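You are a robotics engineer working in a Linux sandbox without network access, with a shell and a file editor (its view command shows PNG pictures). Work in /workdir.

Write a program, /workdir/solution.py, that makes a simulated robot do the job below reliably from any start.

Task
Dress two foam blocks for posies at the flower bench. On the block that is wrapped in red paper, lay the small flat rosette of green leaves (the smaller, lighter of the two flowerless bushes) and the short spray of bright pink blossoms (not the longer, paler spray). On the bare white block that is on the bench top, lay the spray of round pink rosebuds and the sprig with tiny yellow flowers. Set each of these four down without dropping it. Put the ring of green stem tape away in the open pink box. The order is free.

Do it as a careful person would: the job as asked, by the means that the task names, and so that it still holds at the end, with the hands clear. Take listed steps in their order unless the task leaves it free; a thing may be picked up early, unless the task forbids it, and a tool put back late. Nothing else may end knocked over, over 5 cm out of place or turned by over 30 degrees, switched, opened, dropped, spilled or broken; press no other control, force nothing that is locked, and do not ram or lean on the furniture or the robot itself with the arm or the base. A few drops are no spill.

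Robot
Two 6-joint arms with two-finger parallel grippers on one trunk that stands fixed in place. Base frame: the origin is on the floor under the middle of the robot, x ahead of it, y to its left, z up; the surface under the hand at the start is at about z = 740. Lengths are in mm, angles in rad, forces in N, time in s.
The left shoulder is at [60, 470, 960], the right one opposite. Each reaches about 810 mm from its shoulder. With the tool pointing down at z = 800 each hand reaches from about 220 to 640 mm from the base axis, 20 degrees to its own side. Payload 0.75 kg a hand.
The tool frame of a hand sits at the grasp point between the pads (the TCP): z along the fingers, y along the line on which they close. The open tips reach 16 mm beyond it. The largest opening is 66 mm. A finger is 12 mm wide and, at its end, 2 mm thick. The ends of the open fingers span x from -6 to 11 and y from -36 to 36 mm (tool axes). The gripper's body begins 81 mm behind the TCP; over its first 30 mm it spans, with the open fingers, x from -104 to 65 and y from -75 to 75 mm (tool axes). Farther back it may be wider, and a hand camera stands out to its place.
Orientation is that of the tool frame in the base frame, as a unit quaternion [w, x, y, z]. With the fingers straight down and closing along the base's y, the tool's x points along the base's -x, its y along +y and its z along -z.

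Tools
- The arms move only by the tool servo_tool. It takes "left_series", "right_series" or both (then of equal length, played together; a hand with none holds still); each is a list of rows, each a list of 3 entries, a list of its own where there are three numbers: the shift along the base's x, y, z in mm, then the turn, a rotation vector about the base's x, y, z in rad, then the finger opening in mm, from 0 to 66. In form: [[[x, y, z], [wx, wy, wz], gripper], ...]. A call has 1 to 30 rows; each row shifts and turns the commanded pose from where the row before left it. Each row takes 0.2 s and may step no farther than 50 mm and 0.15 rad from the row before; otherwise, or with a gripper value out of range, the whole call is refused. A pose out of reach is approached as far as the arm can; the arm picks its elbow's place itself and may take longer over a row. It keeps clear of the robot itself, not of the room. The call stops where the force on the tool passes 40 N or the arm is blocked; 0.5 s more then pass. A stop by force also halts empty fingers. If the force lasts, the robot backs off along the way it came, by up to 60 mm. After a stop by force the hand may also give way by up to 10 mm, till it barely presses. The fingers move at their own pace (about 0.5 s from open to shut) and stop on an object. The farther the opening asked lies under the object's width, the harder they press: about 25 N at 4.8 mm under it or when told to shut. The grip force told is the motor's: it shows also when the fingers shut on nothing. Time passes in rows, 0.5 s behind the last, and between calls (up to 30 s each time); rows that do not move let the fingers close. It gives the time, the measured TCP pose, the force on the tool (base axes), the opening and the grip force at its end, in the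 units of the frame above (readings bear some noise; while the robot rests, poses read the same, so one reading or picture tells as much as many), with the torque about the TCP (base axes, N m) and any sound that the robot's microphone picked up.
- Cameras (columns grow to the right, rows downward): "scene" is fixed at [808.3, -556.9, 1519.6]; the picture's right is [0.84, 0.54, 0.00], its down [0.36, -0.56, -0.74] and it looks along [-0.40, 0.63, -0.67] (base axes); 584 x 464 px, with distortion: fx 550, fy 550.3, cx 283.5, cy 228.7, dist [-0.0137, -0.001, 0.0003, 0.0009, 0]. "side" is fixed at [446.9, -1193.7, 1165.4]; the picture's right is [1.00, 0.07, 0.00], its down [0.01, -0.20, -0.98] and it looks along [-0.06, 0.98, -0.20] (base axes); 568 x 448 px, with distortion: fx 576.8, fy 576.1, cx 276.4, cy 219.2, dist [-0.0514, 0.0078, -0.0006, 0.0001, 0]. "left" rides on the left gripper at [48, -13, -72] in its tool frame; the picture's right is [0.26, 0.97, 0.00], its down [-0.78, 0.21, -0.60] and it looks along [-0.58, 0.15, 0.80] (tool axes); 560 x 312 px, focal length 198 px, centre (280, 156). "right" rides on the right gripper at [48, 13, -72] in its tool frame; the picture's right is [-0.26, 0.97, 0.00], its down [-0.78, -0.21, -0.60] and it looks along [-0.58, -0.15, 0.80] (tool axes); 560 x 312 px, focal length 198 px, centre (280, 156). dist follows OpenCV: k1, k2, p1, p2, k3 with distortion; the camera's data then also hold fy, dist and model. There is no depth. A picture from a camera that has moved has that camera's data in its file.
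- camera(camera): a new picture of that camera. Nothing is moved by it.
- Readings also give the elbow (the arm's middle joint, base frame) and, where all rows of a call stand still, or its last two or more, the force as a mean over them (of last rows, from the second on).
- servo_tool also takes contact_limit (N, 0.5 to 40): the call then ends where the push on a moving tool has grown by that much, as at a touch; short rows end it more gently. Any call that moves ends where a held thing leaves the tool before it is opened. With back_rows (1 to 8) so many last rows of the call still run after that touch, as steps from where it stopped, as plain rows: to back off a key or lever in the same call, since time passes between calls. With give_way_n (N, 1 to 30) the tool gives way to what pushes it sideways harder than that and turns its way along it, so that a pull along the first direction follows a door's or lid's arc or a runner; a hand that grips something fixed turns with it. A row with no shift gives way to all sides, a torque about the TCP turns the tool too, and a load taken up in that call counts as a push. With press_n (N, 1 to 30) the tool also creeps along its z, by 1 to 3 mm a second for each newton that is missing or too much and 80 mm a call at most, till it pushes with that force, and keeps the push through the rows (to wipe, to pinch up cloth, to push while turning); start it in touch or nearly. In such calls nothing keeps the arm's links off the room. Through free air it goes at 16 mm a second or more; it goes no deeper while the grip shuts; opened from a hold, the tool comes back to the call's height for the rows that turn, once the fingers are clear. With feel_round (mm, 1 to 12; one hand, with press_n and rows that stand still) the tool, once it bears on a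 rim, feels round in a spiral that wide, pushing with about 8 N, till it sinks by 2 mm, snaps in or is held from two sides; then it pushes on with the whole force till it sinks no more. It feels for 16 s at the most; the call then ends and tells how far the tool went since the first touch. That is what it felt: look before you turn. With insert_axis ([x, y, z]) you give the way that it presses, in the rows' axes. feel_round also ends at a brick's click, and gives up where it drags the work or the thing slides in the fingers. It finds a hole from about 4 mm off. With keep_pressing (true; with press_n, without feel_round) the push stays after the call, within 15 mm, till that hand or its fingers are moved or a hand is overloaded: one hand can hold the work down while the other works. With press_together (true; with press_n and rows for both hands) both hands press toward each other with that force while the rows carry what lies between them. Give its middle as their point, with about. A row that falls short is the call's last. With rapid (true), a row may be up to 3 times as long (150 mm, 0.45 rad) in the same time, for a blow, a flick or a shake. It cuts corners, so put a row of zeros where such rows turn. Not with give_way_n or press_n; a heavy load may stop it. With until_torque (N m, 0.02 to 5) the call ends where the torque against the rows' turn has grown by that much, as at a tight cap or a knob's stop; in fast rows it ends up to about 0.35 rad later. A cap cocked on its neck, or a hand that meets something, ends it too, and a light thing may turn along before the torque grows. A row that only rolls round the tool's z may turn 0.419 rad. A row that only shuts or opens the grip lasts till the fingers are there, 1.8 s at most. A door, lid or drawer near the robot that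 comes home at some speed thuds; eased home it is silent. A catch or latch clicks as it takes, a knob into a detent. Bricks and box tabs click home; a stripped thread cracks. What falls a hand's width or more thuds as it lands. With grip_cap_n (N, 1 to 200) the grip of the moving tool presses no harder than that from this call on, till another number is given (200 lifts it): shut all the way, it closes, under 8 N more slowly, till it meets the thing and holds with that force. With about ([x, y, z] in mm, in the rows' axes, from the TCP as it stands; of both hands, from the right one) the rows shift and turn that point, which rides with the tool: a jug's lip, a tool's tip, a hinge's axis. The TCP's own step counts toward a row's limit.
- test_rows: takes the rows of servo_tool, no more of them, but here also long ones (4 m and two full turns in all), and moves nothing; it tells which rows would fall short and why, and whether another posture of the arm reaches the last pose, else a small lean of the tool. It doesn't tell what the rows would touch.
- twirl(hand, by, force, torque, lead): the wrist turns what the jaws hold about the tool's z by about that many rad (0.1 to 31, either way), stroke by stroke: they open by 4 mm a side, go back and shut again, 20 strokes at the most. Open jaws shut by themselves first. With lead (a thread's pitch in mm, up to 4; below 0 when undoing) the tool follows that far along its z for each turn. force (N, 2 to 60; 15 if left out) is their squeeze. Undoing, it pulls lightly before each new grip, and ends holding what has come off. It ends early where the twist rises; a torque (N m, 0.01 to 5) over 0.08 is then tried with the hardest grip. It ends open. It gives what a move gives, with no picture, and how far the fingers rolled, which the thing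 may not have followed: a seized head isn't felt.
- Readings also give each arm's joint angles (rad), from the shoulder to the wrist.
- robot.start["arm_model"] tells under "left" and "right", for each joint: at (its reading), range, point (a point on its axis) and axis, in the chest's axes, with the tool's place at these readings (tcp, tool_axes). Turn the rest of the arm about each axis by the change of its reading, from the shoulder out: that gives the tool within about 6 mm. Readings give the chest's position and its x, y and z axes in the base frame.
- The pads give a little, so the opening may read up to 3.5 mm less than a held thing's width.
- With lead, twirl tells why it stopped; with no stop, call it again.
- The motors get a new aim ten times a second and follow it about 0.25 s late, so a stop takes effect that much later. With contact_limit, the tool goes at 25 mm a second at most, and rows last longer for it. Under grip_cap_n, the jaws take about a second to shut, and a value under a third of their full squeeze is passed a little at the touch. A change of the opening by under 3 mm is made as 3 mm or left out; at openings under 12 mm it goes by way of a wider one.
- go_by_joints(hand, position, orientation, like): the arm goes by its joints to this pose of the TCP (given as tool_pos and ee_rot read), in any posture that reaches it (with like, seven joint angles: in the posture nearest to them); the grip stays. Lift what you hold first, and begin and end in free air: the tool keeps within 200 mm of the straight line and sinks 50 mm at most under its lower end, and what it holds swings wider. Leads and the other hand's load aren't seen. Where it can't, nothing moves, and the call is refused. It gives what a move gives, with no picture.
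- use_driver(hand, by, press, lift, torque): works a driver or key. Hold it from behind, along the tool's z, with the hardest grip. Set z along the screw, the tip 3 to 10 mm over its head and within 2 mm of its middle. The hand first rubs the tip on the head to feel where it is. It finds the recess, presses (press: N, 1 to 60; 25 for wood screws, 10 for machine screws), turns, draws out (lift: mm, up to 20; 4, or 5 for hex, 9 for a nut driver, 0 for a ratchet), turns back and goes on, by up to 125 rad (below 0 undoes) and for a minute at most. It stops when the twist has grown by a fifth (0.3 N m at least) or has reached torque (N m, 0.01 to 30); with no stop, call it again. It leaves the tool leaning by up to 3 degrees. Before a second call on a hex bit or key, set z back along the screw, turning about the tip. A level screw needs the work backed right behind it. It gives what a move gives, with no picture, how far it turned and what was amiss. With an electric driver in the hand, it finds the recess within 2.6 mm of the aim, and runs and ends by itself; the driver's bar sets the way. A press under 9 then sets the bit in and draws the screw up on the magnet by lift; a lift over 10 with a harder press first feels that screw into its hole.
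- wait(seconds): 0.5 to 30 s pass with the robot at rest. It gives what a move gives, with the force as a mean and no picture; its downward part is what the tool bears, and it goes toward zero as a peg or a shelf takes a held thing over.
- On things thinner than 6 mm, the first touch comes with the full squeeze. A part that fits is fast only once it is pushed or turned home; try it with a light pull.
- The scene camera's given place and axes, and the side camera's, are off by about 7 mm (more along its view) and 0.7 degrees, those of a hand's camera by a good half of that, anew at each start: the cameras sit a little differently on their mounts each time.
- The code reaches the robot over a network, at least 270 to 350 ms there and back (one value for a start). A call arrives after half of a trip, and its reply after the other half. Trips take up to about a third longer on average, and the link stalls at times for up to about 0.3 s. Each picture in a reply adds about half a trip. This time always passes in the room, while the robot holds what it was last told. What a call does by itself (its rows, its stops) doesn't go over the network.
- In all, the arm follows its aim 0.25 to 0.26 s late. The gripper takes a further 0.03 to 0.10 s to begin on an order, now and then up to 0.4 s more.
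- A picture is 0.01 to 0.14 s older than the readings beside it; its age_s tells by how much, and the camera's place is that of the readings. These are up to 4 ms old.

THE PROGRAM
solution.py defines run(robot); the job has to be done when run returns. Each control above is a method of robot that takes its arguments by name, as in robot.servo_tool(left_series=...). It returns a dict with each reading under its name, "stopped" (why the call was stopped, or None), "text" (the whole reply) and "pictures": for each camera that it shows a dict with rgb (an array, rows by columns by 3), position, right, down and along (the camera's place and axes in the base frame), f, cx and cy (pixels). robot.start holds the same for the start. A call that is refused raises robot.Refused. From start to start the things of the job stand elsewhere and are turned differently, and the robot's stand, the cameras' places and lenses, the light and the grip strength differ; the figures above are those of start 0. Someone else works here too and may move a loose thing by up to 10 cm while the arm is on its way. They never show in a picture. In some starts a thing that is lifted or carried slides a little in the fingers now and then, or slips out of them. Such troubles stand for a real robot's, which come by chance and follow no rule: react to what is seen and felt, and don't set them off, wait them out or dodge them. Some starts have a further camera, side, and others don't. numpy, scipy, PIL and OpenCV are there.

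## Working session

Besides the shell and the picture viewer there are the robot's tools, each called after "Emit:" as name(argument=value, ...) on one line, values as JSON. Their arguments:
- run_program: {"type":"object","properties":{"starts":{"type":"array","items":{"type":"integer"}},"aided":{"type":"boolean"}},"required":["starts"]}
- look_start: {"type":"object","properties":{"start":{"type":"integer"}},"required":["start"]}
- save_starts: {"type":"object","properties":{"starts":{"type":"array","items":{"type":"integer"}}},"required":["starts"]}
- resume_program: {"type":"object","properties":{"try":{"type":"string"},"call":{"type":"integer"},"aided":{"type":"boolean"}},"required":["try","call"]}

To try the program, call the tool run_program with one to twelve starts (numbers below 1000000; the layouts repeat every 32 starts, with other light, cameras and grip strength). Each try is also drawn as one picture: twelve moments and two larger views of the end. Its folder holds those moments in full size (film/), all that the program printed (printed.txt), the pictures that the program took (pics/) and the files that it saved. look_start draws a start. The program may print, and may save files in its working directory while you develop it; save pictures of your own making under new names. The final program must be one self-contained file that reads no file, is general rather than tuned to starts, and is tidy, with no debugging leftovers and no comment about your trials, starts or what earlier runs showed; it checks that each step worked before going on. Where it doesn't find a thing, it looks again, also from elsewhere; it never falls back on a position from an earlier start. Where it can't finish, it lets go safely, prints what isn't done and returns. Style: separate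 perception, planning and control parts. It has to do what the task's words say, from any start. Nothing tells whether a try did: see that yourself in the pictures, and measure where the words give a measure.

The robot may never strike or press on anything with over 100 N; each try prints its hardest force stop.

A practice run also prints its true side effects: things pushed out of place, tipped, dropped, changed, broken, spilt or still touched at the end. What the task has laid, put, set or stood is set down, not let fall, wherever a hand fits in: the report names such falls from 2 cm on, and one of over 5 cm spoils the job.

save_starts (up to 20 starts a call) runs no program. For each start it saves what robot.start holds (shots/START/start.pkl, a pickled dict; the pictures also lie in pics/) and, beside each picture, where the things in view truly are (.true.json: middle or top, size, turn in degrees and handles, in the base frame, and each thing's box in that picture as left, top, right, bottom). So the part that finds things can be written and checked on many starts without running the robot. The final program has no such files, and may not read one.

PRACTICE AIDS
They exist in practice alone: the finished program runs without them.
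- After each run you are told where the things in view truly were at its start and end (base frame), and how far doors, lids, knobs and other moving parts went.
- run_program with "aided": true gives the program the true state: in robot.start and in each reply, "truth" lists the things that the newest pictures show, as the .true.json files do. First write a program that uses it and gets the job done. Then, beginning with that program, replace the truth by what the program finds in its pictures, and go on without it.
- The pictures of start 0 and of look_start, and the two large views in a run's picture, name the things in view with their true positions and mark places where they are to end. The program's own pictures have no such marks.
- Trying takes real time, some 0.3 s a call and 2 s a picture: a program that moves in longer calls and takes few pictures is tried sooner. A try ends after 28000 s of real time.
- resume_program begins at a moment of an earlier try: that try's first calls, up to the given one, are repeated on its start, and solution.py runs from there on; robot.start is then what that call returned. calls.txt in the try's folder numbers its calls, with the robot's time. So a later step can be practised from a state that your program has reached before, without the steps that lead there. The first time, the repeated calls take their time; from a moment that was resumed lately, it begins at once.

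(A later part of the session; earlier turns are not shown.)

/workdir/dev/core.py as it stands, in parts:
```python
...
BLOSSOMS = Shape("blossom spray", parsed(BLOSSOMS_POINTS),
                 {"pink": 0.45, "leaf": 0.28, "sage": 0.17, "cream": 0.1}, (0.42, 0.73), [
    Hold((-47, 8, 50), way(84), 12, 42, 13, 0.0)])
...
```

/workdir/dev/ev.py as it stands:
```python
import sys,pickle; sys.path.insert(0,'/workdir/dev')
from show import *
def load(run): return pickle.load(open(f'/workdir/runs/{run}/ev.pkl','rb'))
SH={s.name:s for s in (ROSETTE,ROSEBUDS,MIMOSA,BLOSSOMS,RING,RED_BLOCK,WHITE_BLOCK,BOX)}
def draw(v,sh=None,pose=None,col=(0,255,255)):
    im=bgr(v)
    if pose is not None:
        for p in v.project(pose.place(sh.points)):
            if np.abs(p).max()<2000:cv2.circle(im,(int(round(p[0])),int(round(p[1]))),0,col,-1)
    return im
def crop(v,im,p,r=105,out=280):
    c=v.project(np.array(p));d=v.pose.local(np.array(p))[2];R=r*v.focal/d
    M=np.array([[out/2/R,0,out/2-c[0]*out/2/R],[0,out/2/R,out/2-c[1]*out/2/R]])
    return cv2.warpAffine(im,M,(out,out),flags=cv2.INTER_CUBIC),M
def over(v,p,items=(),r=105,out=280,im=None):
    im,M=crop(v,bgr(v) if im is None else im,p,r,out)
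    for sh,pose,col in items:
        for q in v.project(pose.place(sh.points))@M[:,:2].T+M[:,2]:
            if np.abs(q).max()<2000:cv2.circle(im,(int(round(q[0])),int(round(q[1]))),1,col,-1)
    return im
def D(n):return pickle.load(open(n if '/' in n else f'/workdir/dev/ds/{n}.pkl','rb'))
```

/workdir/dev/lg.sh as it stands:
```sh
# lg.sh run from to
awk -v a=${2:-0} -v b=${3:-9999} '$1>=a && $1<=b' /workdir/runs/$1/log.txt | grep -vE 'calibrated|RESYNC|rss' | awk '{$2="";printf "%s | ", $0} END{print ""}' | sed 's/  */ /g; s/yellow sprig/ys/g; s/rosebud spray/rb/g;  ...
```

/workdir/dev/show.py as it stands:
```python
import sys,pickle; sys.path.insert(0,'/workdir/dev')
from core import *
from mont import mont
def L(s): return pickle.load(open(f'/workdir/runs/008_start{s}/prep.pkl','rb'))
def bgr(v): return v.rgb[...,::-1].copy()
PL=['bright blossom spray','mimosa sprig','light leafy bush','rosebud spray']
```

```bash
cd /workdir; echo == 16; sh dev/lg.sh 018_start16 0 130; echo == 20;  sh dev/lg.sh 018_start20 0 60;  echo == 18; sh dev/lg.sh 018_start18 45
```

```text
== 16
10 id pink box 5 L0.69 seen2.8 at 338,-277,740 y47 t0 true 330,-271,788,48,0 | 10 id tr 5 L0.78 seen4.9 at 317,-106,740 y3 t0 true 308,-99,746,-94,0 | 10 id red block 5 L0.84 seen2.1 at 353,57,739 y131 t0 true 342,62,761,131,0 | 14 grasp tr hold28,-31,7 c0.0 lean0 slack0.59 side0 | 24 ~ tape 308,-99,746,-94,0 -> 306,-102,746,-89,0 | 25 squeeze gap7.7 | 26 ~ tape 306,-102,746,-89,0 -> 300,-109,766,-89,2 | 28 moved? pink box True n1 L0.39>0.44 seen0.52 d2 | 32 id pink box 2 L0.61 seen1.4 at 338,-278,740 y47 t0 true 330,-271,788,48,0 | 38 id pink box 5 L0.57 seen3.6 at 338,-278,739 y47 t0 true 330,-271,788,48,0 | 40 moved? pink box True n1 L0.38>0.45 seen0.52 d3 | 44 id pink box 2 L0.60 seen1.4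 at 337,-277,739 y47 t0 true 330,-271,788,48,0 | 50 id pink box 5 L0.56 seen3.7 at 339,-277,739 y46 t0 true 330,-271,788,48,0 | 52 moved? pink box True n1 L0.38>0.47 seen0.51 d11 | 56 id pink box 2 L0.61 seen1.4 at 337,-277,739 y47 t0 true 330,-271,788,48,0 | 62 id pink box 5 L0.57 seen3.6 at 338,-277,739 y47 t0 true 330,-271,788,48,0 | 64 moved? pink box True n1 L0.41>0.46 seen0.51 d5 | 68 id pink box 2 L0.61 seen1.4 at 337,-278,739 y47 t0 true 330,-271,788,48,0 | 74 id pink box 5 L0.57 seen3.7 at 339,-277,739 y46 t0 true 330,-271,788,48,0 | 76 moved? pink box True n1 L0.42>0.46 seen0.52 d3 | 80 id pink box 2 L0.60 seen1.4 at 337,-278,739 y48 t0 true 330,-271,788,48,0 | 86 id pink box 5 L0.57 seen3.7 at 339,-277,738 y46 t0 true 330,-271,788,48,0 | 86 ! lay the pink box can't be made out | 90 let go gap7.7 306,-101,746,-89,0 | 97 grasp tr hold-21,36,7 c0.1 lean0 slack0.38 side1 | 109 squeeze gap7.5 | 110 ~ tape 307,-99,746,-85,0 -> 304,-105,770,-85,2 | 117 let go gap7.4 338,-268,762,-33,14 plan 3,-3,16 y15 | 118 ~ tape 338,-268,762,-33,14 -> 336,-268,750,-32,0 | 124 PLACED tr True est 4,-1,2 y-50 t0 true 6,-2,-38 t0 | 128 PLACED tr True est 4,-1,3 y-47 t0 true 6,-2,-38 t0 | 
== 20
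10 id pink box 5 L0.84 seen3.7 at 360,-223,740 y44 t0 true 364,-217,788,44,0 | 10 id tr 5 L0.75 seen4.3 at 397,-51,740 y-7 t0 true 399,-45,746,30,0 | 10 id red block 5 L0.60 seen2.2 at 442,-441,740 y32 t0 true 392,170,761,129,0 | 14 grasp tr hold-21,-36,7 c0.1 lean0 slack0.44 side-1 | 15 ~ pink 364,-217,788,44,0 -> 286,-190,788,43,0 | 24 ~ tape 399,-45,746,30,0 -> 394,-44,746,36,0 | 25 squeeze gap8.0 | 26 ~ tape 394,-44,746,36,0 -> 388,-53,760,36,2 | 26 ~ pink 285,-192,788,43,0 -> 281,-197,788,43,0 | 29 moved? pink box True n1 L0.11>0.21 seen0.62 d5 | 33 id pink box 2 L0.67 seen1.5 at 275,-202,740 y44 t0 true 281,-197,788,43,0 | 43 let go gap8.0 287,-205,763,-114,14 plan -2,-3,16 y166 | 44 ~ tape 287,-205,763,-114,14 -> 288,-202,750,-113,0 | 50 PLACED tr True est 3,-7,1 y-43 t0 true 2,-8,-38 t0 | 54 PLACED tr True est 2,-7,1 y-41 t0 true 2,-8,-38 t0 | 
== 18
49 id tr 5 L0.49 seen5.0 at 400,-231,740 y8 t0 true 404,-239,750,25,0 | 49 PLACED tr True est -1,-7,1 y15 t0 true -3,-7,-38 t0 | 62 id red block 6 L0.90 seen2.0 at 309,61,740 y89 t0 true 301,56,761,87,0 | 62 id white block 6 L0.84 seen3.2 at 449,250,740 y90 t0 true 448,239,763,89,0 | 62 id bs 6 L0.71 seen3.1 at 737,281,738 y1 t2 true 735,269,766,-90,9 | 62 id lr 6 L0.96 seen2.2 at 283,292,740 y90 t2 true 277,283,766,-90,2 | 62 id ys 6 L0.87 seen2.7 at 594,75,741 y1 t9 true 590,68,759,-91,33 | 62 id rb 6 L0.81 seen2.7 at 396,498,738 y164 t1 true 401,487,756,176,26 | 66 grasp bs hold-47,8,50 c0.9 lean24 slack0.17 side23 | 76 ~ blossom 735,269,766,-90,9 -> 737,264,766,-100,9 | 77 squeeze gap12.4 | 78 ~ blossom 737,264,767,-100,10 -> 730,264,776,-103,13 | 85 let go gap6.8 290,42,811,-80,20 plan -5,15,39 y-60 | 86 ~ blossom 290,42,811,-80,20 -> 289,38,799,-91,2 | 87 ~ red 301,57,760,87,0 -> 299,60,761,87,0 | 87 ~ blossom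 289,38,799,-91,2 -> 273,37,819,-91,4 | 88 ~ blossom 273,37,819,-91,4 -> 274,35,870,-90,4 | 89 ~ blossom 274,35,870,-90,4 -> 299,68,901,-53,22 | 91 ~ blossom 299,67,902,-53,22 -> 224,58,909,56,23 | 92 id bs 2 L0.51 seen1.7 at 347,33,814 y-19 t24 true 224,58,909,56,23 | 93 ~ blossom 224,58,909,56,23 -> 241,-26,978,142,25 | 95 ~ blossom 241,-26,978,142,25 -> 249,91,970,1,22 | 97 ~ blossom 249,91,970,1,22 -> 317,-3,979,-138,25 | 98 id bs 5 None true 317,-3,979,-138,25 | 99 ~ blossom 317,-3,979,-138,25 -> 440,240,938,-90,20 | 101 ~ blossom 439,241,939,-90,20 -> 375,178,912,4,25 | 103 ~ blossom 375,178,912,4,25 -> 298,299,950,63,25 | 105 ~ blossom 298,300,950,63,25 -> 347,338,929,132,9 | 107 ~ blossom 347,338,928,132,9 -> 424,301,900,174,41 | 109 ~ blossom 424,301,900,174,41 -> 541,241,906,45,36 | 110 id bs 6 None true 542,241,906,45,36 | 111 ~ blossom 542,241,906,45,36 -> 437,257,933,-60,31 | 113 ~ blossom 437,257,932,-60,31 -> 360,174,910,33,28 | 115 ~ blossom 360,174,910,33,28 -> 294,284,948,93,28 | 117 ~ blossom 294,285,948,93,29 -> 361,329,929,159,11 | 118 swing off -40,50,15 | 119 ~ blossom 361,329,929,159,11 -> 533,230,903,75,38 | 120 id bs 5 L0.79 seen0.6 at 681,317,738 y147 t14 true 533,230,903,75,38 | 121 ~ blossom 533,230,903,75,38 -> 686,344,876,-37,32 | 123 ~ blossom 686,344,876,-37,32 -> 624,315,841,76,42 | 124 id bs 2 L0.49 seen1.6 at 653,365,770 y138 t16 true 624,315,841,76,42 | 125 ~ blossom 624,315,841,76,42 -> 632,258,909,159,32 | 127 ~ blossom 633,257,910,159,32 -> 619,356,903,21,41 | 129 ~ blossom 619,356,903,21,41 -> 664,284,925,-147,15 | 130 id bs 5 None true 664,284,925,-147,15 | 131 ~ blossom 664,284,925,-147,15 -> 515,278,928,20,50 | 132 ~ blossom 515,278,928,20,50 -> 433,226,932,-121,16 | 134 ~ blossom 432,226,932,-121,16 -> 391,167,907,-28,32 | 136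 ~ blossom 391,166,907,-28,32 -> 317,309,945,32,31 | 138 ~ blossom 317,309,945,32,31 -> 346,355,918,101,25 | 140 ~ blossom 346,355,918,101,25 -> 415,316,894,145,55 | 142 ~ blossom 415,316,894,145,55 -> 561,244,904,13,40 | 143 id bs 6 L0.43 seen2.1 at 337,267,754 y-121 t21 true 561,244,904,13,40 | 144 ~ blossom 561,244,904,13,40 -> 305,321,882,34,32 | 146 ~ blossom 305,321,882,34,32 -> 308,256,886,145,35 | 147 id bs 2 L0.65 seen1.2 at 321,274,785 y-114 t30 true 308,256,886,145,35 | 148 ~ blossom 308,256,886,145,35 -> 273,339,942,-137,12 | 150 ~ blossom 273,339,942,-137,12 -> 276,274,947,90,34 | 152 ~ blossom 276,274,947,90,34 -> 360,335,947,-50,34 | 153 id bs 5 L0.56 seen2.7 at 279,264,862 y-131 t65 true 360,335,947,-50,34 | 153 PLACED bs False est 203,33,123 y140 t65 true 278,-47,186 t34 | 154 ~ blossom 360,335,947,-50,34 -> 299,334,919,-29,33 | 156 ~ blossom 299,334,919,-29,33 -> 242,301,919,81,34 | 157 id bs 2 L0.53 seen1.1 at 293,264,870 y-111 t59 true 242,301,920,81,34 | 158 ~ blossom 242,301,920,81,34 -> 325,255,966,172,54 | 159 ~ blossom 325,255,966,172,54 -> 331,258,964,177,59 | 160 ~ blossom 331,258,964,177,59 -> 220,294,963,38,57 | 162 ~ blossom 220,294,963,38,57 -> 328,340,965,-102,59 | 163 id bs 5 L0.48 seen2.7 at 239,335,876 y-90 t135 true 328,339,965,-102,59 | 163 grasp bs hold-38,-25,26 c3.1 lean0 slack0.80 side-5 | 164 ~ blossom 328,339,965,-102,59 -> 291,265,908,117,57 | 165 ~ blossom 291,265,908,117,57 -> 299,271,903,140,57 | 167 ~ leaf 277,283,766,-90,2 -> 267,282,766,-90,2 | 167 ~ blossom 300,271,903,140,57 -> 295,267,869,135,58 | 169 ~ leaf 267,282,766,-90,2 -> 246,298,766,-91,2 | 169 ~ blossom 295,267,869,135,58 -> 287,276,857,137,58 | 170 ~ leaf 246,298,766,-91,2 -> 240,304,766,-82,2 | 170 ~ blossom 287,276,857,137,58 -> 334,299,775,141,24 | 174 squeeze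 gap0.0 | 174 let go gap0.0 | 177 ! take the fingers missed the bs | 181 id bs 2 L0.58 seen1.8 at 325,307,750 y-126 t15 true 334,299,775,141,24 | 187 id bs 5 L0.60 seen4.1 at 327,306,748 y-126 t14 true 334,299,775,141,24 | 191 id bs 2 L0.69 seen1.8 at 325,308,750 y-128 t15 true 334,299,775,141,24 | 197 id bs 5 L0.68 seen4.5 at 324,307,752 y-128 t16 true 334,299,775,141,24 | 197 grasp bs hold-47,8,50 c0.4 lean6 slack0.57 side-61 | 207 squeeze gap12.4 | 208 ~ blossom 335,299,776,140,25 -> 320,312,802,132,44 | 215 ~ red 299,60,761,87,0 -> 303,64,760,87,0 | 217 ~ red 303,65,759,87,0 -> 303,79,758,89,0 | 218 ~ red 303,79,758,89,0 -> 302,89,757,91,0 | 218 let go gap7.8 286,56,818,-62,33 plan -5,14,38 y-60 | 219 ~ red 302,89,757,91,0 -> 302,90,761,91,0 | 219 ~ blossom 286,56,818,-62,33 -> 301,-38,785,41,132 | 225 id bs 2 None true 301,-38,785,41,132 | 231 id bs 5 L0.49 seen4.9 at 305,-6,803 y76 t125 true 301,-38,785,41,132 | 235 id bs 2 L0.46 seen2.0 at 307,-8,804 y72 t128 true 301,-38,785,41,132 | 241 id bs 5 L0.49 seen5.0 at 307,-8,804 y73 t129 true 301,-38,785,41,132 | 241 moved? red block True n5 L0.65>0.94 seen3.65 d35 | 245 PLACED bs False est -103,8,64 y-19 t129 true -128,3,24 t132 | 249 id bs 2 L0.50 seen2.0 at 307,-8,803 y74 t129 true 301,-38,785,41,132 | 255 id bs 5 L0.53 seen5.0 at 306,-8,803 y75 t129 true 301,-38,785,41,132 | 255 grasp bs hold-9,37,17 c3.7 lean6 slack0.40 side36 | 267 squeeze gap15.8 | 268 ~ red 302,90,761,91,0 -> 300,98,761,88,0 | 268 ~ blossom 303,-39,784,40,143 -> 289,-36,793,48,136 | 274 ~ red 300,98,761,88,0 -> 300,97,758,88,0 | 275 ~ red 300,97,758,88,0 -> 300,97,754,88,0 | 276 approach 3,-0,4 z 847 F 5,-6,16 | 276 let go gap4.3 350,113,818,154,137 plan 25,-23,107 y86 | 277 ~ red 300,98,753,88,0 -> 299,92,760,89,0 | 277 ~ blossom 350,113,818,154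,137 -> 348,101,829,161,141 | 278 ~ blossom 348,101,829,161,141 -> 325,104,836,175,110 | 279 ~ blossom 325,104,836,175,110 -> 325,101,836,173,106 | 280 ~ blossom 325,101,836,173,106 -> 376,110,821,-174,133 | 283 id bs 2 None true 376,110,821,-174,133 | 288 TIME UP | 
```

```bash
cd /workdir; cat > /tmp/a.py <<'E'
import sys,pickle,glob,numpy as np
sys.path.insert(0,'/workdir/dev')
from ev import *
E=load('018_start18')
ims=[]
for n in (92,124,153):
    e=[e for e in E if e[0]=='identify' and e[1]==n][0]
    ims.append(bgr(e[3][0] if n!=153 else e[3][-1]))
e=[e for e in E if e[0]=='moved' and 78<e[1]<86][0];ims.insert(0,bgr(e[3][0]))
cv2.imwrite('view/m0.png',cv2.resize(np.vstack([np.hstack(ims[:2]),np.hstack(ims[2:])]),None,fx=1.3,fy=1.3,interpolation=cv2.INTER_CUBIC))
E
python3 /tmp/a.py; for s in 16 17 19 20 21 22 23; do echo "== $s"; sh dev/lg.sh 018_start$s 55 | tr '|' '\n' | grep -E 'grasp|let go|PLACED|!|STOP|SHORT|moved|approach' | awk '{$1="";print}' | sed 's/slack[0-9.]* side[-0-9]*//; s/ hold[-0-9,]*//; s/ est [-0-9,]* y[-0-9]* t[0-9]*//' | grep -v ' tr ' | awk '!s[$0]++' | tr '\n' '|'; echo; done
```

```text
== 16
 moved? pink box True n1 L0.41>0.46 seen0.51 d5| moved? pink box True n1 L0.42>0.46 seen0.52 d3| ! lay the pink box can't be made out| let go gap7.7 306,-101,746,-89,0| let go gap7.4 338,-268,762,-33,14 plan 3,-3,16 y15| grasp bs c1.1 lean25 | let go gap8.1 359,74,805,163,10 plan 2,-16,38 y120| PLACED bs True true -3,-29,46 t9| grasp lr c0.1 lean6 | let go gap46.8 339,25,815,63,21 plan -26,30,39 y108| PLACED lr True true -13,38,57 t17| grasp ys c1.3 lean27 | let go gap8.4 417,260,805,-37,27 plan 16,21,42 y-36| PLACED ys True true -19,-23,39 t28| grasp rb c0.8 lean6 | let go gap27.7 463,253,808,42,31 plan 10,-29,46 y-60| PLACED rb True true -12,24,46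 t35| PLACED ys True true -18,-25,39 t28| PLACED bs True true 10,-27,53 t15|
== 17
 grasp bs c1.1 lean25 | let go gap8.5 397,67,807,-158,11 plan 4,-14,38 y120| PLACED bs True true 4,-28,46 t9| grasp lr c0.5 lean18 | let go gap46.3 413,21,814,103,16 plan -17,29,37 y108| PLACED lr True true -3,17,46 t2| grasp ys c1.3 lean27 | let go gap8.8 449,261,806,-132,25 plan 17,20,43 y-36| PLACED ys True true 19,21,39 t23| grasp rb c0.8 lean0 | let go gap26.1 449,235,814,-34,30 plan 25,-10,51 y-36| PLACED rb True true 16,5,52 t26| PLACED ys True true 19,22,39 t26| PLACED bs True true 15,-31,48 t16|
== 19
 grasp bs c1.1 lean24 | let go gap8.4 378,47,811,-87,17 plan 8,-15,38 y120| PLACED bs True true 10,-18,46 t10| grasp lr c0.0 lean0 | let go gap45.9 419,82,811,128,17 plan -31,20,35 y48| PLACED lr True true -36,13,53 t9| grasp ys c1.3 lean27 | let go gap8.4 425,314,805,-34,27 plan 15,19,43 y-36| PLACED ys True true 18,23,39 t28| grasp rb c1.1 lean0 | let go gap27.9 454,263,802,-173,25 plan -26,-5,43 y84| PLACED rb True true -32,-7,41 t25| PLACED ys True true 20,21,39 t23| PLACED bs True true 12,-22,42 t7|
== 20
 grasp bs c0.4 lean18 | let go gap8.0 378,160,808,-22,15 plan -6,16,38 y-60| PLACED bs True true 2,17,46 t8| grasp lr c0.1 lean6 | let go gap48.6 401,212,819,-120,27 plan 20,-40,38 y-72| PLACED lr True true 23,-45,51 t13| grasp ys c0.3 lean12 | let go gap9.3 462,382,801,-130,25 plan 14,19,40 y-36| PLACED ys True true -15,-18,39 t28| grasp rb c0.9 lean6 | let go gap26.9 409,363,809,89,32 plan -29,-4,46 y84| PLACED rb True true 38,8,38 t25| PLACED ys True true -17,-17,39 t23|
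== 21
 grasp bs c0.6 lean18 | approach -0,-1,-5 z 786 F 30,-9,-0| approach -2,-2,5 z 856 F -19,12,-1| let go gap15.1 440,124,808,133,10 plan -5,15,36 y-60| PLACED bs True true 9,37,44 t12| grasp lr c0.0 lean6 | approach 3,-2,5 z 842 F 4,-3,5| let go gap45.5 382,107,816,24,16 plan 20,-30,41 y-72| moved? red block True n2 L0.40>0.92 seen0.57 d12| PLACED lr True true 23,-18,55 t14| grasp ys c0.6 lean19 | approach -4,1,-4 z 844 F -13,1,1| let go gap9.6 441,371,800,-109,24 plan 16,20,41 y-36| PLACED ys True true -18,-23,39 t28| grasp rb c0.8 lean0 | let go gap27.8 414,326,801,113,28 plan -21,-5,43 y84| PLACED rb True true 24,11,37 t24| PLACED ys True true -21,-21,39 t23| PLACED bs True true 5,35,44 t12|
== 22
 grasp bs c0.8 lean24 | let go gap6.9 379,71,814,-93,23 plan -4,15,39 y-60| PLACED bs False true -32,12,36 t7| grasp bs c0.3 lean6 | moved? red block True n1 L0.67>0.97 seen0.43 d10| let go gap9.9 375,92,806,-77,10 plan -5,14,40 y-60| PLACED bs True true -0,27,46 t9| grasp lr c0.0 lean0 | let go gap46.9 429,97,802,169,6 plan 20,-34,38 y-84| PLACED lr True true 18,-29,48 t7| grasp ys c1.0 lean25 | approach -2,-0,-5 z 761 F -1,-0,0| let go gap8.2 453,273,802,-125,27 plan 14,21,41 y-36| PLACED ys True true 14,19,39 t28| grasp rb c0.7 lean0 | let go gap28.1 457,250,821,-16,30 plan 23,-6,54 y-24| PLACED rb True true 19,-7,55 t36| PLACED ys True true 15,20,39 t24| PLACED bs True true -1,28,46 t9|
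== 23
 grasp bs c0.8 lean24 | let go gap8.1 398,18,811,-130,17 plan -2,13,39 y-59| PLACED bs True true -1,10,46 t8| grasp lr c0.7 lean18 | approach -0,2,-7 z 844 F 19,-21,2| let go gap47.8 462,-2,817,-23,5 plan 35,-41,56 y120| PLACED lr True true 25,-46,48 t10| grasp ys c1.0 lean19 | let go gap10.0 422,262,804,-31,24 plan 16,19,42 y-36| PLACED ys True true -21,-19,39 t28| grasp rb c3.3 lean17 | let go gap27.8 420,247,817,155,30 plan 4,16,54 y60| PLACED rb True true -7,-20,53 t29| PLACED ys True true -24,-26,39 t27| PLACED bs True true -0,11,46 t8|
```

View /workdir/view/m0.png

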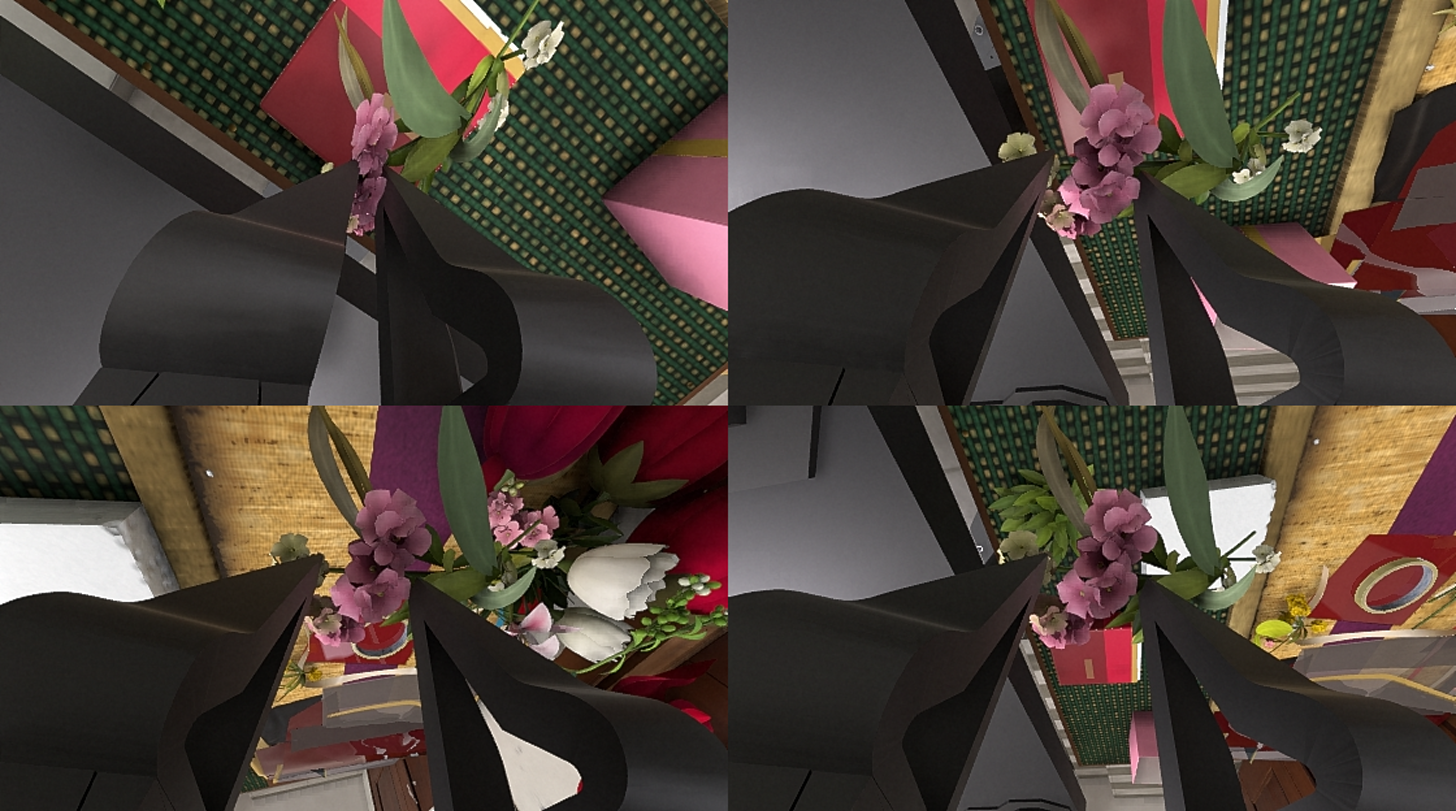

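```bash
cd /workdir; cat > /tmp/a.py <<'E'
import sys,pickle,glob,numpy as np
C=pickle.load(open('runs/018_start18/calls.pkl','rb'))
print([(n,k['left_series'][-1][2],r['left_finger_gap'],r['left_finger_force']) for n,k,r,T in C if 76<=n<=100 or 164<=n<=176])
# gap after each blossom release
for f in sorted(glob.glob('runs/01[678]*/calls.pkl')):
    C=pickle.load(open(f,'rb'));o=[]
    for i,(n,k,r,T) in enumerate(C[1:-3],1):
        if 'left_series' in k and 'left_series' in C[i-1][1] and C[i-1][1]['left_series'][-1][2]==0 and k['left_series'][-1][2]>0 and C[i-1][2]['left_finger_gap']>1:
            d=[(C[j][1]['left_series'][-1][2],C[j][2]['left_finger_gap']) for j in range(i,i+4)]
            if max(a-b for a,b in d)>1.2:o.append((n,d))
    if o:print(f[5:16],o)
E
python3 /tmp/a.py
```

```text
[(76, 0, 13.9, 6.8), (77, 0, 12.4, 6.5), (78, 0, 9.9, 6.5), (79, 0, 6.8, 12.3), (81, 0, 6.8, 12.6), (82, 0, 6.8, 12.3), (83, 0, 6.8, 11.9), (84, 0, 6.8, 12.3), (85, 0, 6.8, 12.2), (86, 42, 31.9, 0.1), (87, 42, 32.2, 0.0), (88, 42, 32.2, 0.0), (89, 66.0, 32.2, 0.0), (91, 66.0, 32.5, 0.0), (93, 66.0, 32.9, 0.1), (95, 66.0, 32.9, 0.0), (97, 66.0, 33.2, 0.2), (99, 66.0, 33.8, 0.1), (164, 66.0, 66.0, 0.0), (165, 66.0, 66.0, 0.1), (167, 66.0, 66.0, 0.0), (169, 44, 51.5, 0.6), (170, 44, 43.1, 0.0), (171, 44, 43.1, 0.1), (172, 44, 43.1, 0.1), (173, 0, 0.0, 16.8), (174, 0, 0.0, 17.0), (175, 44, 44.0, 0.1), (176, 44, 44.0, 0.1)]
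017_start24 [(163, [(66, 64.0), (66, 64.0), (66, 64.0), (66.0, 64.0)])]
017_start25 [(112, [(66, 63.8), (66, 63.8), (66, 63.8), (66.0, 63.8)])]
017_start31 [(137, [(66, 63.8), (66, 63.8), (66, 63.8), (66.0, 63.8)])]
018_start18 [(86, [(42, 31.9), (42, 32.2), (42, 32.2), (66.0, 32.2)])]
018_start20 [(119, [(66, 64.3), (66, 64.3), (66, 64.3), (66.0, 64.3)])]
018_start22 [(79, [(42, 36.0), (42, 42.2), (42, 42.2), (66.0, 66.0)])]
018_start23 [(112, [(66, 63.7), (66, 63.7), (66, 63.7), (66.0, 63.7)])]
```

```bash
cd /workdir; ls runs/018_start18/pics | grep png | tr '\n' ' ' | cut -c1-900; ls runs/018_start18/film; cat > /tmp/a.py <<'E'
import sys,pickle,glob,numpy as np
sys.path.insert(0,'/workdir/dev')
from ev import *
C=pickle.load(open('runs/018_start18/calls.pkl','rb'))
for n,k,r,T in C:
    if 72<=n<=90:print(n,np.round(r['left_tool_pos']),r['left_finger_gap'],np.round(r['left_wrist_force']),np.round(T['bright blossom spray']),[x[2] for x in k['left_series']] if n==86 else '')
E
python3 /tmp/a.py
```

```text
000_left.png 000_right.png 000_scene.png 000_side.png 002_right.png 005_right.png 007_right.png 010_right.png 012_right.png 015_right.png 018_right.png 020_right.png 023_right.png 035_right.png 048_right.png 051_right.png 054_right.png 057_right.png 059_right.png 062_right.png 065_right.png 069_left.png 071_left.png 074_left.png 076_left.png 079_left.png 081_left.png 084_left.png 086_left.png 090_left.png 092_left.png 103_left.png 114_left.png 117_left.png 119_left.png 121_left.png 124_left.png 126_left.png 129_left.png 131_left.png 133_left.png 135_left.png 138_left.png 141_left.png 143_left.png 145_left.png 147_left.png 150_left.png 152_left.png 154_left.png 156_left.png 159_left.png 161_left.png 165_left.png 167_left.png 169_left.png 171_left.png 174_left.png 176_left.png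 179_left.png 181_left.png 183_left.png 185_left.png 188_left.png 190_left.png 192_left.png 194_left.png 197_left.p
00_0s.png
01_36s.png
02_66s.png
03_88s.png
04_120s.png
05_168s.png
06_238s.png
07_304s.png
08_395s.png
09_499s.png
10_665s.png
11_804s.png
72 [675. 277. 827.] 41.9 [-24.   8.   2.] [735. 269. 766. -90.   9.] 
73 [679. 278. 811.] 41.9 [-27.   9.   2.] [735. 269. 766. -90.   9.] 
74 [684. 280. 800.] 41.9 [-29.   9.   3.] [735. 269. 766. -90.   9.] 
75 [688. 278. 792.] 41.9 [-30.  10.   3.] [735. 269. 766. -90.   9.] 
76 [690. 278. 792.] 13.9 [12. -3.  4.] [ 737.  264.  766. -100.    9.] 
77 [689. 279. 793.] 12.4 [-29.  10.   4.] [ 737.  264.  767. -100.   10.] 
78 [683. 281. 802.] 9.9 [-4.  2. -9.] [ 730.  264.  776. -103.   13.] 
79 [235.  42. 885.] 6.8 [  7. -19.  -3.] [287.  47. 862. -79.  14.] 
81 [235.  40. 886.] 6.8 [  5. -20.  -2.] [287.  43. 864. -79.  17.] 
82 [235.  37. 875.] 6.8 [ 1. -6.  6.] [288.  38. 853. -79.  19.] 
83 [236.  41. 855.] 6.8 [-1.  4.  2.] [288.  43. 833. -80.  17.] 
84 [236.  40. 840.] 6.8 [ 1. -5.  5.] [288.  42. 818. -80.  17.] 
85 [237.  39. 829.] 6.8 [-1. -5.  8.] [290.  42. 811. -80.  20.] 
86 [237.  42. 825.] 31.9 [-0.  2.  3.] [289.  38. 799. -91.   2.] [13.0, 17.0, 21.0, 25.0, 29.0, 42, 42]
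87 [221.  38. 845.] 32.2 [-0.  3. -9.] [273.  37. 819. -91.   4.] 
88 [222.  36. 895.] 32.2 [ 1.  2. -9.] [274.  35. 870. -90.   4.] 
89 [267.  50. 948.] 32.2 [ -2.   2. -10.] [299.  68. 901. -53.  22.] 
```

```bash
cd /workdir; cat > /tmp/a.py <<'E'
import cv2,numpy as np
ims=[cv2.imread(f'runs/018_start18/pics/{n}_left.png')[:200,160:480] for n in('092','103','114','117')]
cv2.imwrite('view/m0.png',cv2.resize(np.vstack([np.hstack(ims[:2]),np.hstack(ims[2:])]),None,fx=2.2,fy=2.2,interpolation=cv2.INTER_CUBIC))
E
python3 /tmp/a.py; sed -n 88,106p runs/018_start18/calls.txt | cut -c1-90
```

```text
88 214.2 s servo_tool
89 216.8 s servo_tool
90 217.2 s camera
91 221.9 s servo_tool
92 222.3 s camera
93 226.7 s servo_tool
94 227.1 s camera
95 232.4 s servo_tool
96 232.8 s camera
97 238.2 s servo_tool
98 238.5 s camera
99 248.8 s servo_tool
100 249.2 s camera
101 253.3 s servo_tool
102 253.6 s camera
103 257.0 s servo_tool
104 257.4 s camera
105 261.0 s servo_tool
106 261.4 s camera
```

View /workdir/view/m0.png

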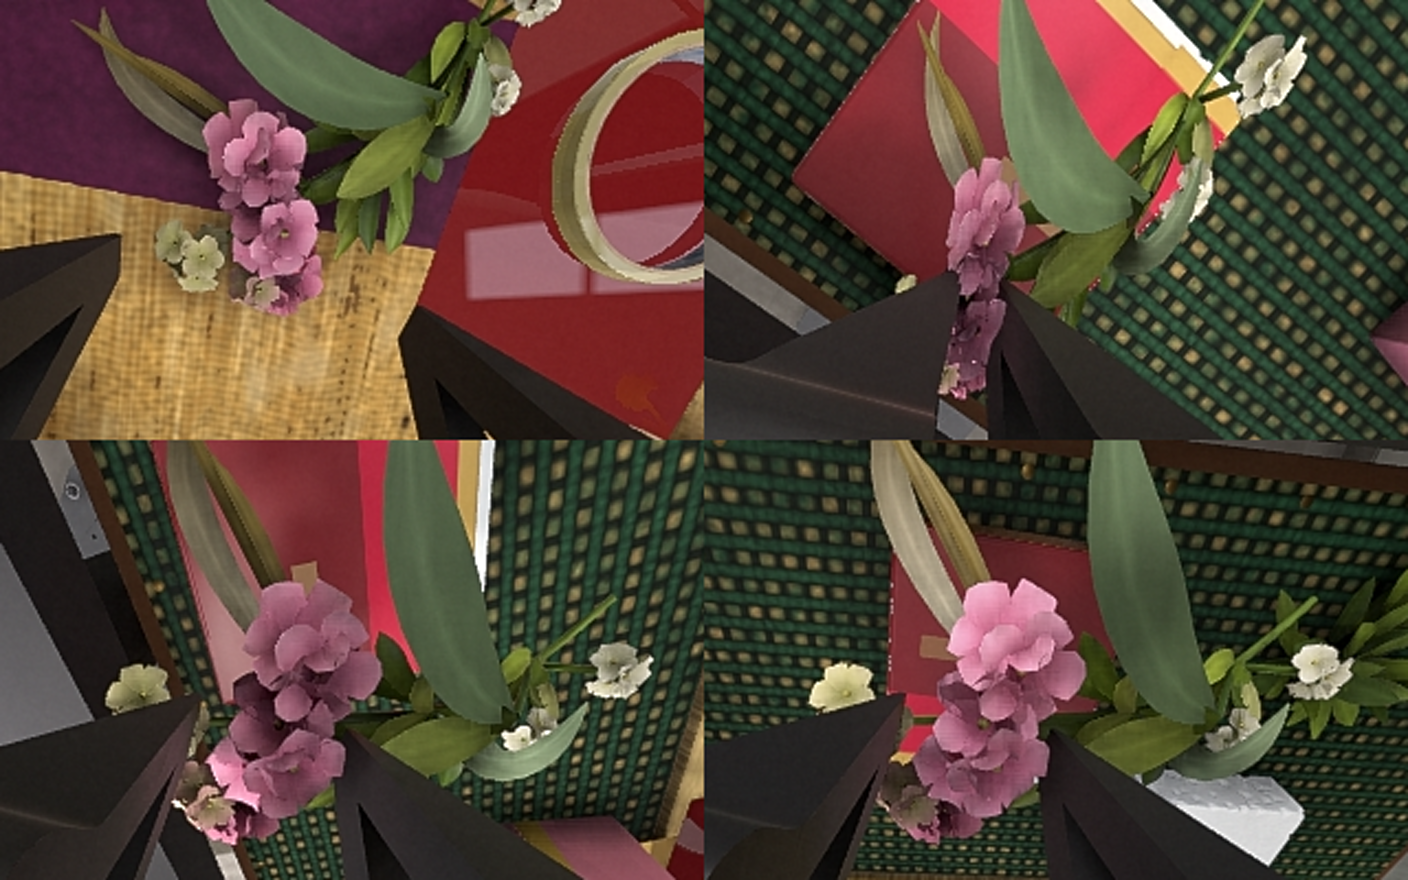

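```bash
cd /workdir; cat dev/e6.py | head -40; cat > /tmp/a.py <<'E'
import sys; sys.path.insert(0,'/workdir/dev')
from core import *
P=BLOSSOMS.points;print(BLOSSOMS.middle.round(),P[P[:,2]<14].astype(int).tolist())
E
python3 /tmp/a.py
```

```text
import sys,glob; sys.path.insert(0,'/workdir/dev')
from ds import *
S=1.8
def P(p):return (int(200+p[0]*S),int(200-p[1]*S))
def dr(im,pts,ring=False):
    for p in pts[np.argsort(pts[:,2])]:
        c=cv2.applyColorMap(np.uint8([[min(255,p[2]*4.5)]]),cv2.COLORMAP_TURBO)[0,0].tolist()
        cv2.circle(im,P(p),3,c,1 if ring else -1)
ims=[]
for a,b,blk in((BLOSSOMS,ROSETTE,RED_BLOCK),(MIMOSA,ROSEBUDS,WHITE_BLOCK)):
  for m in eval(sys.argv[1]):
    BlockLayout.MARGIN=m
    bp=Pose([400,100,740]);W={blk:bp}
    L=BlockLayout(a,np.eye(3),blk,bp,Heights(W),b)
    k,s=np.unravel_index(L.costs.argmin(),L.costs.shape);pa=Pose(L.spots[s],L.turns[k]);W[a]=L.frame@pa
    print(m,a.name,L.spots[s],k*12,L.costs.min().round(2),'risk',L._risk(a,L.turns[k],blk)[s].round(2),end=' ')
    L=BlockLayout(b,np.eye(3),blk,bp,Heights(W))
    k,s=np.unravel_index(L.costs.argmin(),L.costs.shape);pb=Pose(L.spots[s],L.turns[k])
    print(b.name,L.spots[s],k*12,L.costs.min().round(2),'risk',L._risk(b,L.turns[k],blk)[s].round(2))
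    im=np.zeros((400,400,3),np.uint8);h=np.array(blk.size)/2
    cv2.rectangle(im,P(-h),P(h),(120,120,120),1)
    dr(im,pa.place(a.points));dr(im,pb.place(b.points),True);ims.append(im)
    for sh,p in((a,pa),(b,pb)):
        cv2.drawMarker(im,P(p.place(sh.middle)),(255,0,255),0,20,2);hd=sh.holds[0];x=hd.across*hd.opening/2
        cv2.line(im,P(p.place(hd.spot-x)),P(p.place(hd.spot+x)),(255,255,255),1)
mont(ims,len(ims)//2,'/workdir/view/m0.png')
[-25.  -6.  32.] [[-74, -5, 5], [-72, 5, 5], [-71, -9, 11], [-71, -2, 8], [-65, -15, 12], [-59, -13, 13], [-56, -16, 6], [-52, -13, 9], [-16, 43, 6], [-11, 53, 4], [-9, 44, 6], [-3, 54, 4], [-64, -4, 3], [-55, -8, 5], [-44, -41, 11], [-30, -20, 10], [-24, 24, 12], [-20, 21, 12], [-20, 33, 9], [-17, 27, 11], [-13, 35, 8], [-4, 52, 12], [0, 57, 11], [4, 61, 9], [6, 65, 6], [7, 70, 5], [11, -49, 13], [12, 72, 4], [18, -51, 12], [26, -54, 11], [34, -56, 9], [44, -60, 7], [51, -63, 6], [57, -64, 6], [61, -66, 5], [65, -66, 5]]
```

```bash
cd /workdir; OMP_NUM_THREADS=1 python3 dev/e6.py "[17,24]"
```

```text
17 blossom spray [-5. 15.  0.] 300 2.5 risk 0.57 leaf rosette [ 35. -25.   0.] 108 2.32 risk 2.31
24 blossom spray [-5. 15.  0.] 300 4.39 risk 2.36 leaf rosette [ 35. -25.   0.] 108 2.34 risk 2.33
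17 yellow sprig [15. 20.  0.] 324 2.16 risk 0.99 rosebud spray [-25.  -5.   0.] 84 1.17 risk 1.09
24 yellow sprig [-10.  15.   0.] 12 2.67 risk 0.82 rosebud spray [ 35. -10.   0.] 348 2.5 risk 1.31
```

View /workdir/view/m0.png

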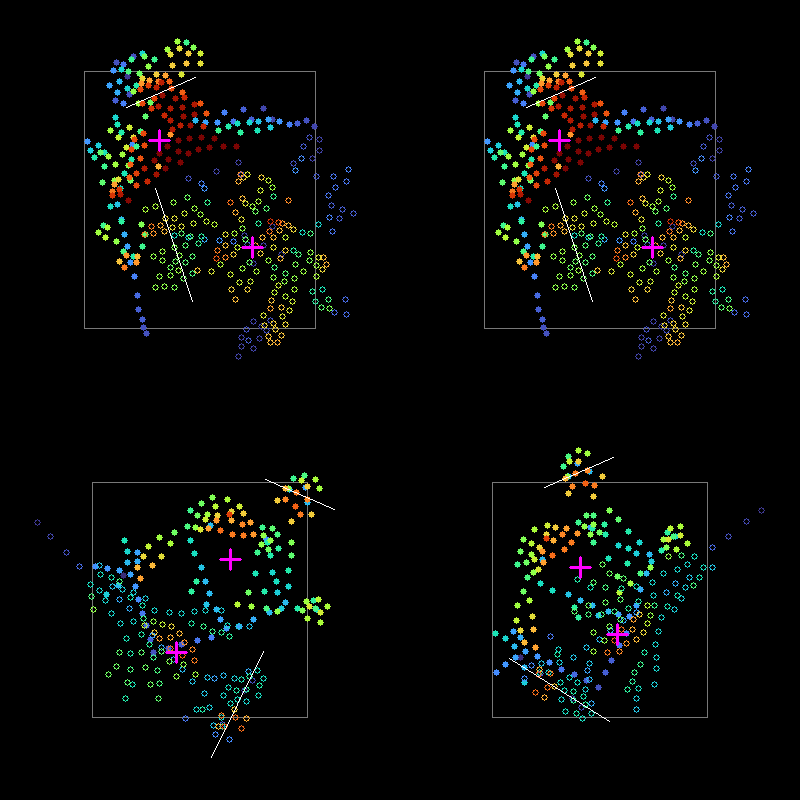

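```bash
cd /workdir; cat dev/ds.py
```

```text
"""Collects identify events of runs into one small-per-item data set, with the gauge of each run."""
import sys,glob,os; sys.path.insert(0,'/workdir/dev')
from ev import *
from mock import NAME,NOM
H={BLOSSOMS:26,ROSETTE:26,MIMOSA:19.5,ROSEBUDS:16,RED_BLOCK:21,WHITE_BLOCK:23,RING:6,BOX:48}
def gauge(E):
    A=[];B=[]
    for e in E:
        if e[0]=='identify' and e[4] is not None and e[2] not in('tape ring','pink box'):
            sh=SH[e[2]];t=e[5][NAME[sh]];c=e[4].pose.place([0,0,H[sh]])
            if t[2]<768 and e[4].likeness>0.75 and e[4].pose.r[2,2]>0.98 and np.linalg.norm(c[:2]-t[:2])<30:A.append(t[:2]);B.append(c[:2])
    A=np.array(A);B=np.array(B)
    f=lambda x:((A-[60,470])@yawed(x[0])[:2,:2].T+[60,470]+x[1:]-B).ravel()
    x=least_squares(lambda x:np.r_[f(x),x[1:]*.3],[0,0,0],loss='soft_l1').x
    return Pose([60+x[1],470+x[2],0],yawed(x[0]))@Pose([-60,-470,0])
def true_pose(g,sh,t):return g@Pose([t[0],t[1],t[2]-H[sh]],yawed(np.radians(t[3]-NOM.get(sh,0))))
if __name__=='__main__':
    os.makedirs('/workdir/dev/ds',exist_ok=True)
    for pat in sys.argv[1:]:
      for d in sorted(glob.glob(f'/workdir/runs/{pat}*/ev.pkl')):
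        run=d.split('/')[-2];E=load(run);g=gauge(E);seen=set();n=0
        for e in E:
            sh=SH[e[2]]
            if sh in(RING,BOX) or len(e[3])>2:continue
            t=e[5][NAME[sh]];held=e[3][0].gap<60 and not sh.holds
            if e[0]=='moved' and not held:continue
            key=(e[0],e[2],tuple((t[:3]/4).round()),tuple(round(e[5][NAME[s]][2]/20) for s in H if NAME[s] in e[5]))
            if key in seen:continue
            seen.add(key);n+=1
            for v in e[3]:v.maps={}
            pickle.dump(dict(kind=e[0],name=e[2],views=e[3],old=e[4],truth=e[5],gauge=g,held=held),open(f'/workdir/dev/ds/{run}_{e[1]:03d}_{e[0][0]}_{e[2].split()[0]}.pkl','wb'))
        print(run,n,g.place([400,200,0]).round()[:2]-[400,200],round(np.degrees(g.yaw),1))
```

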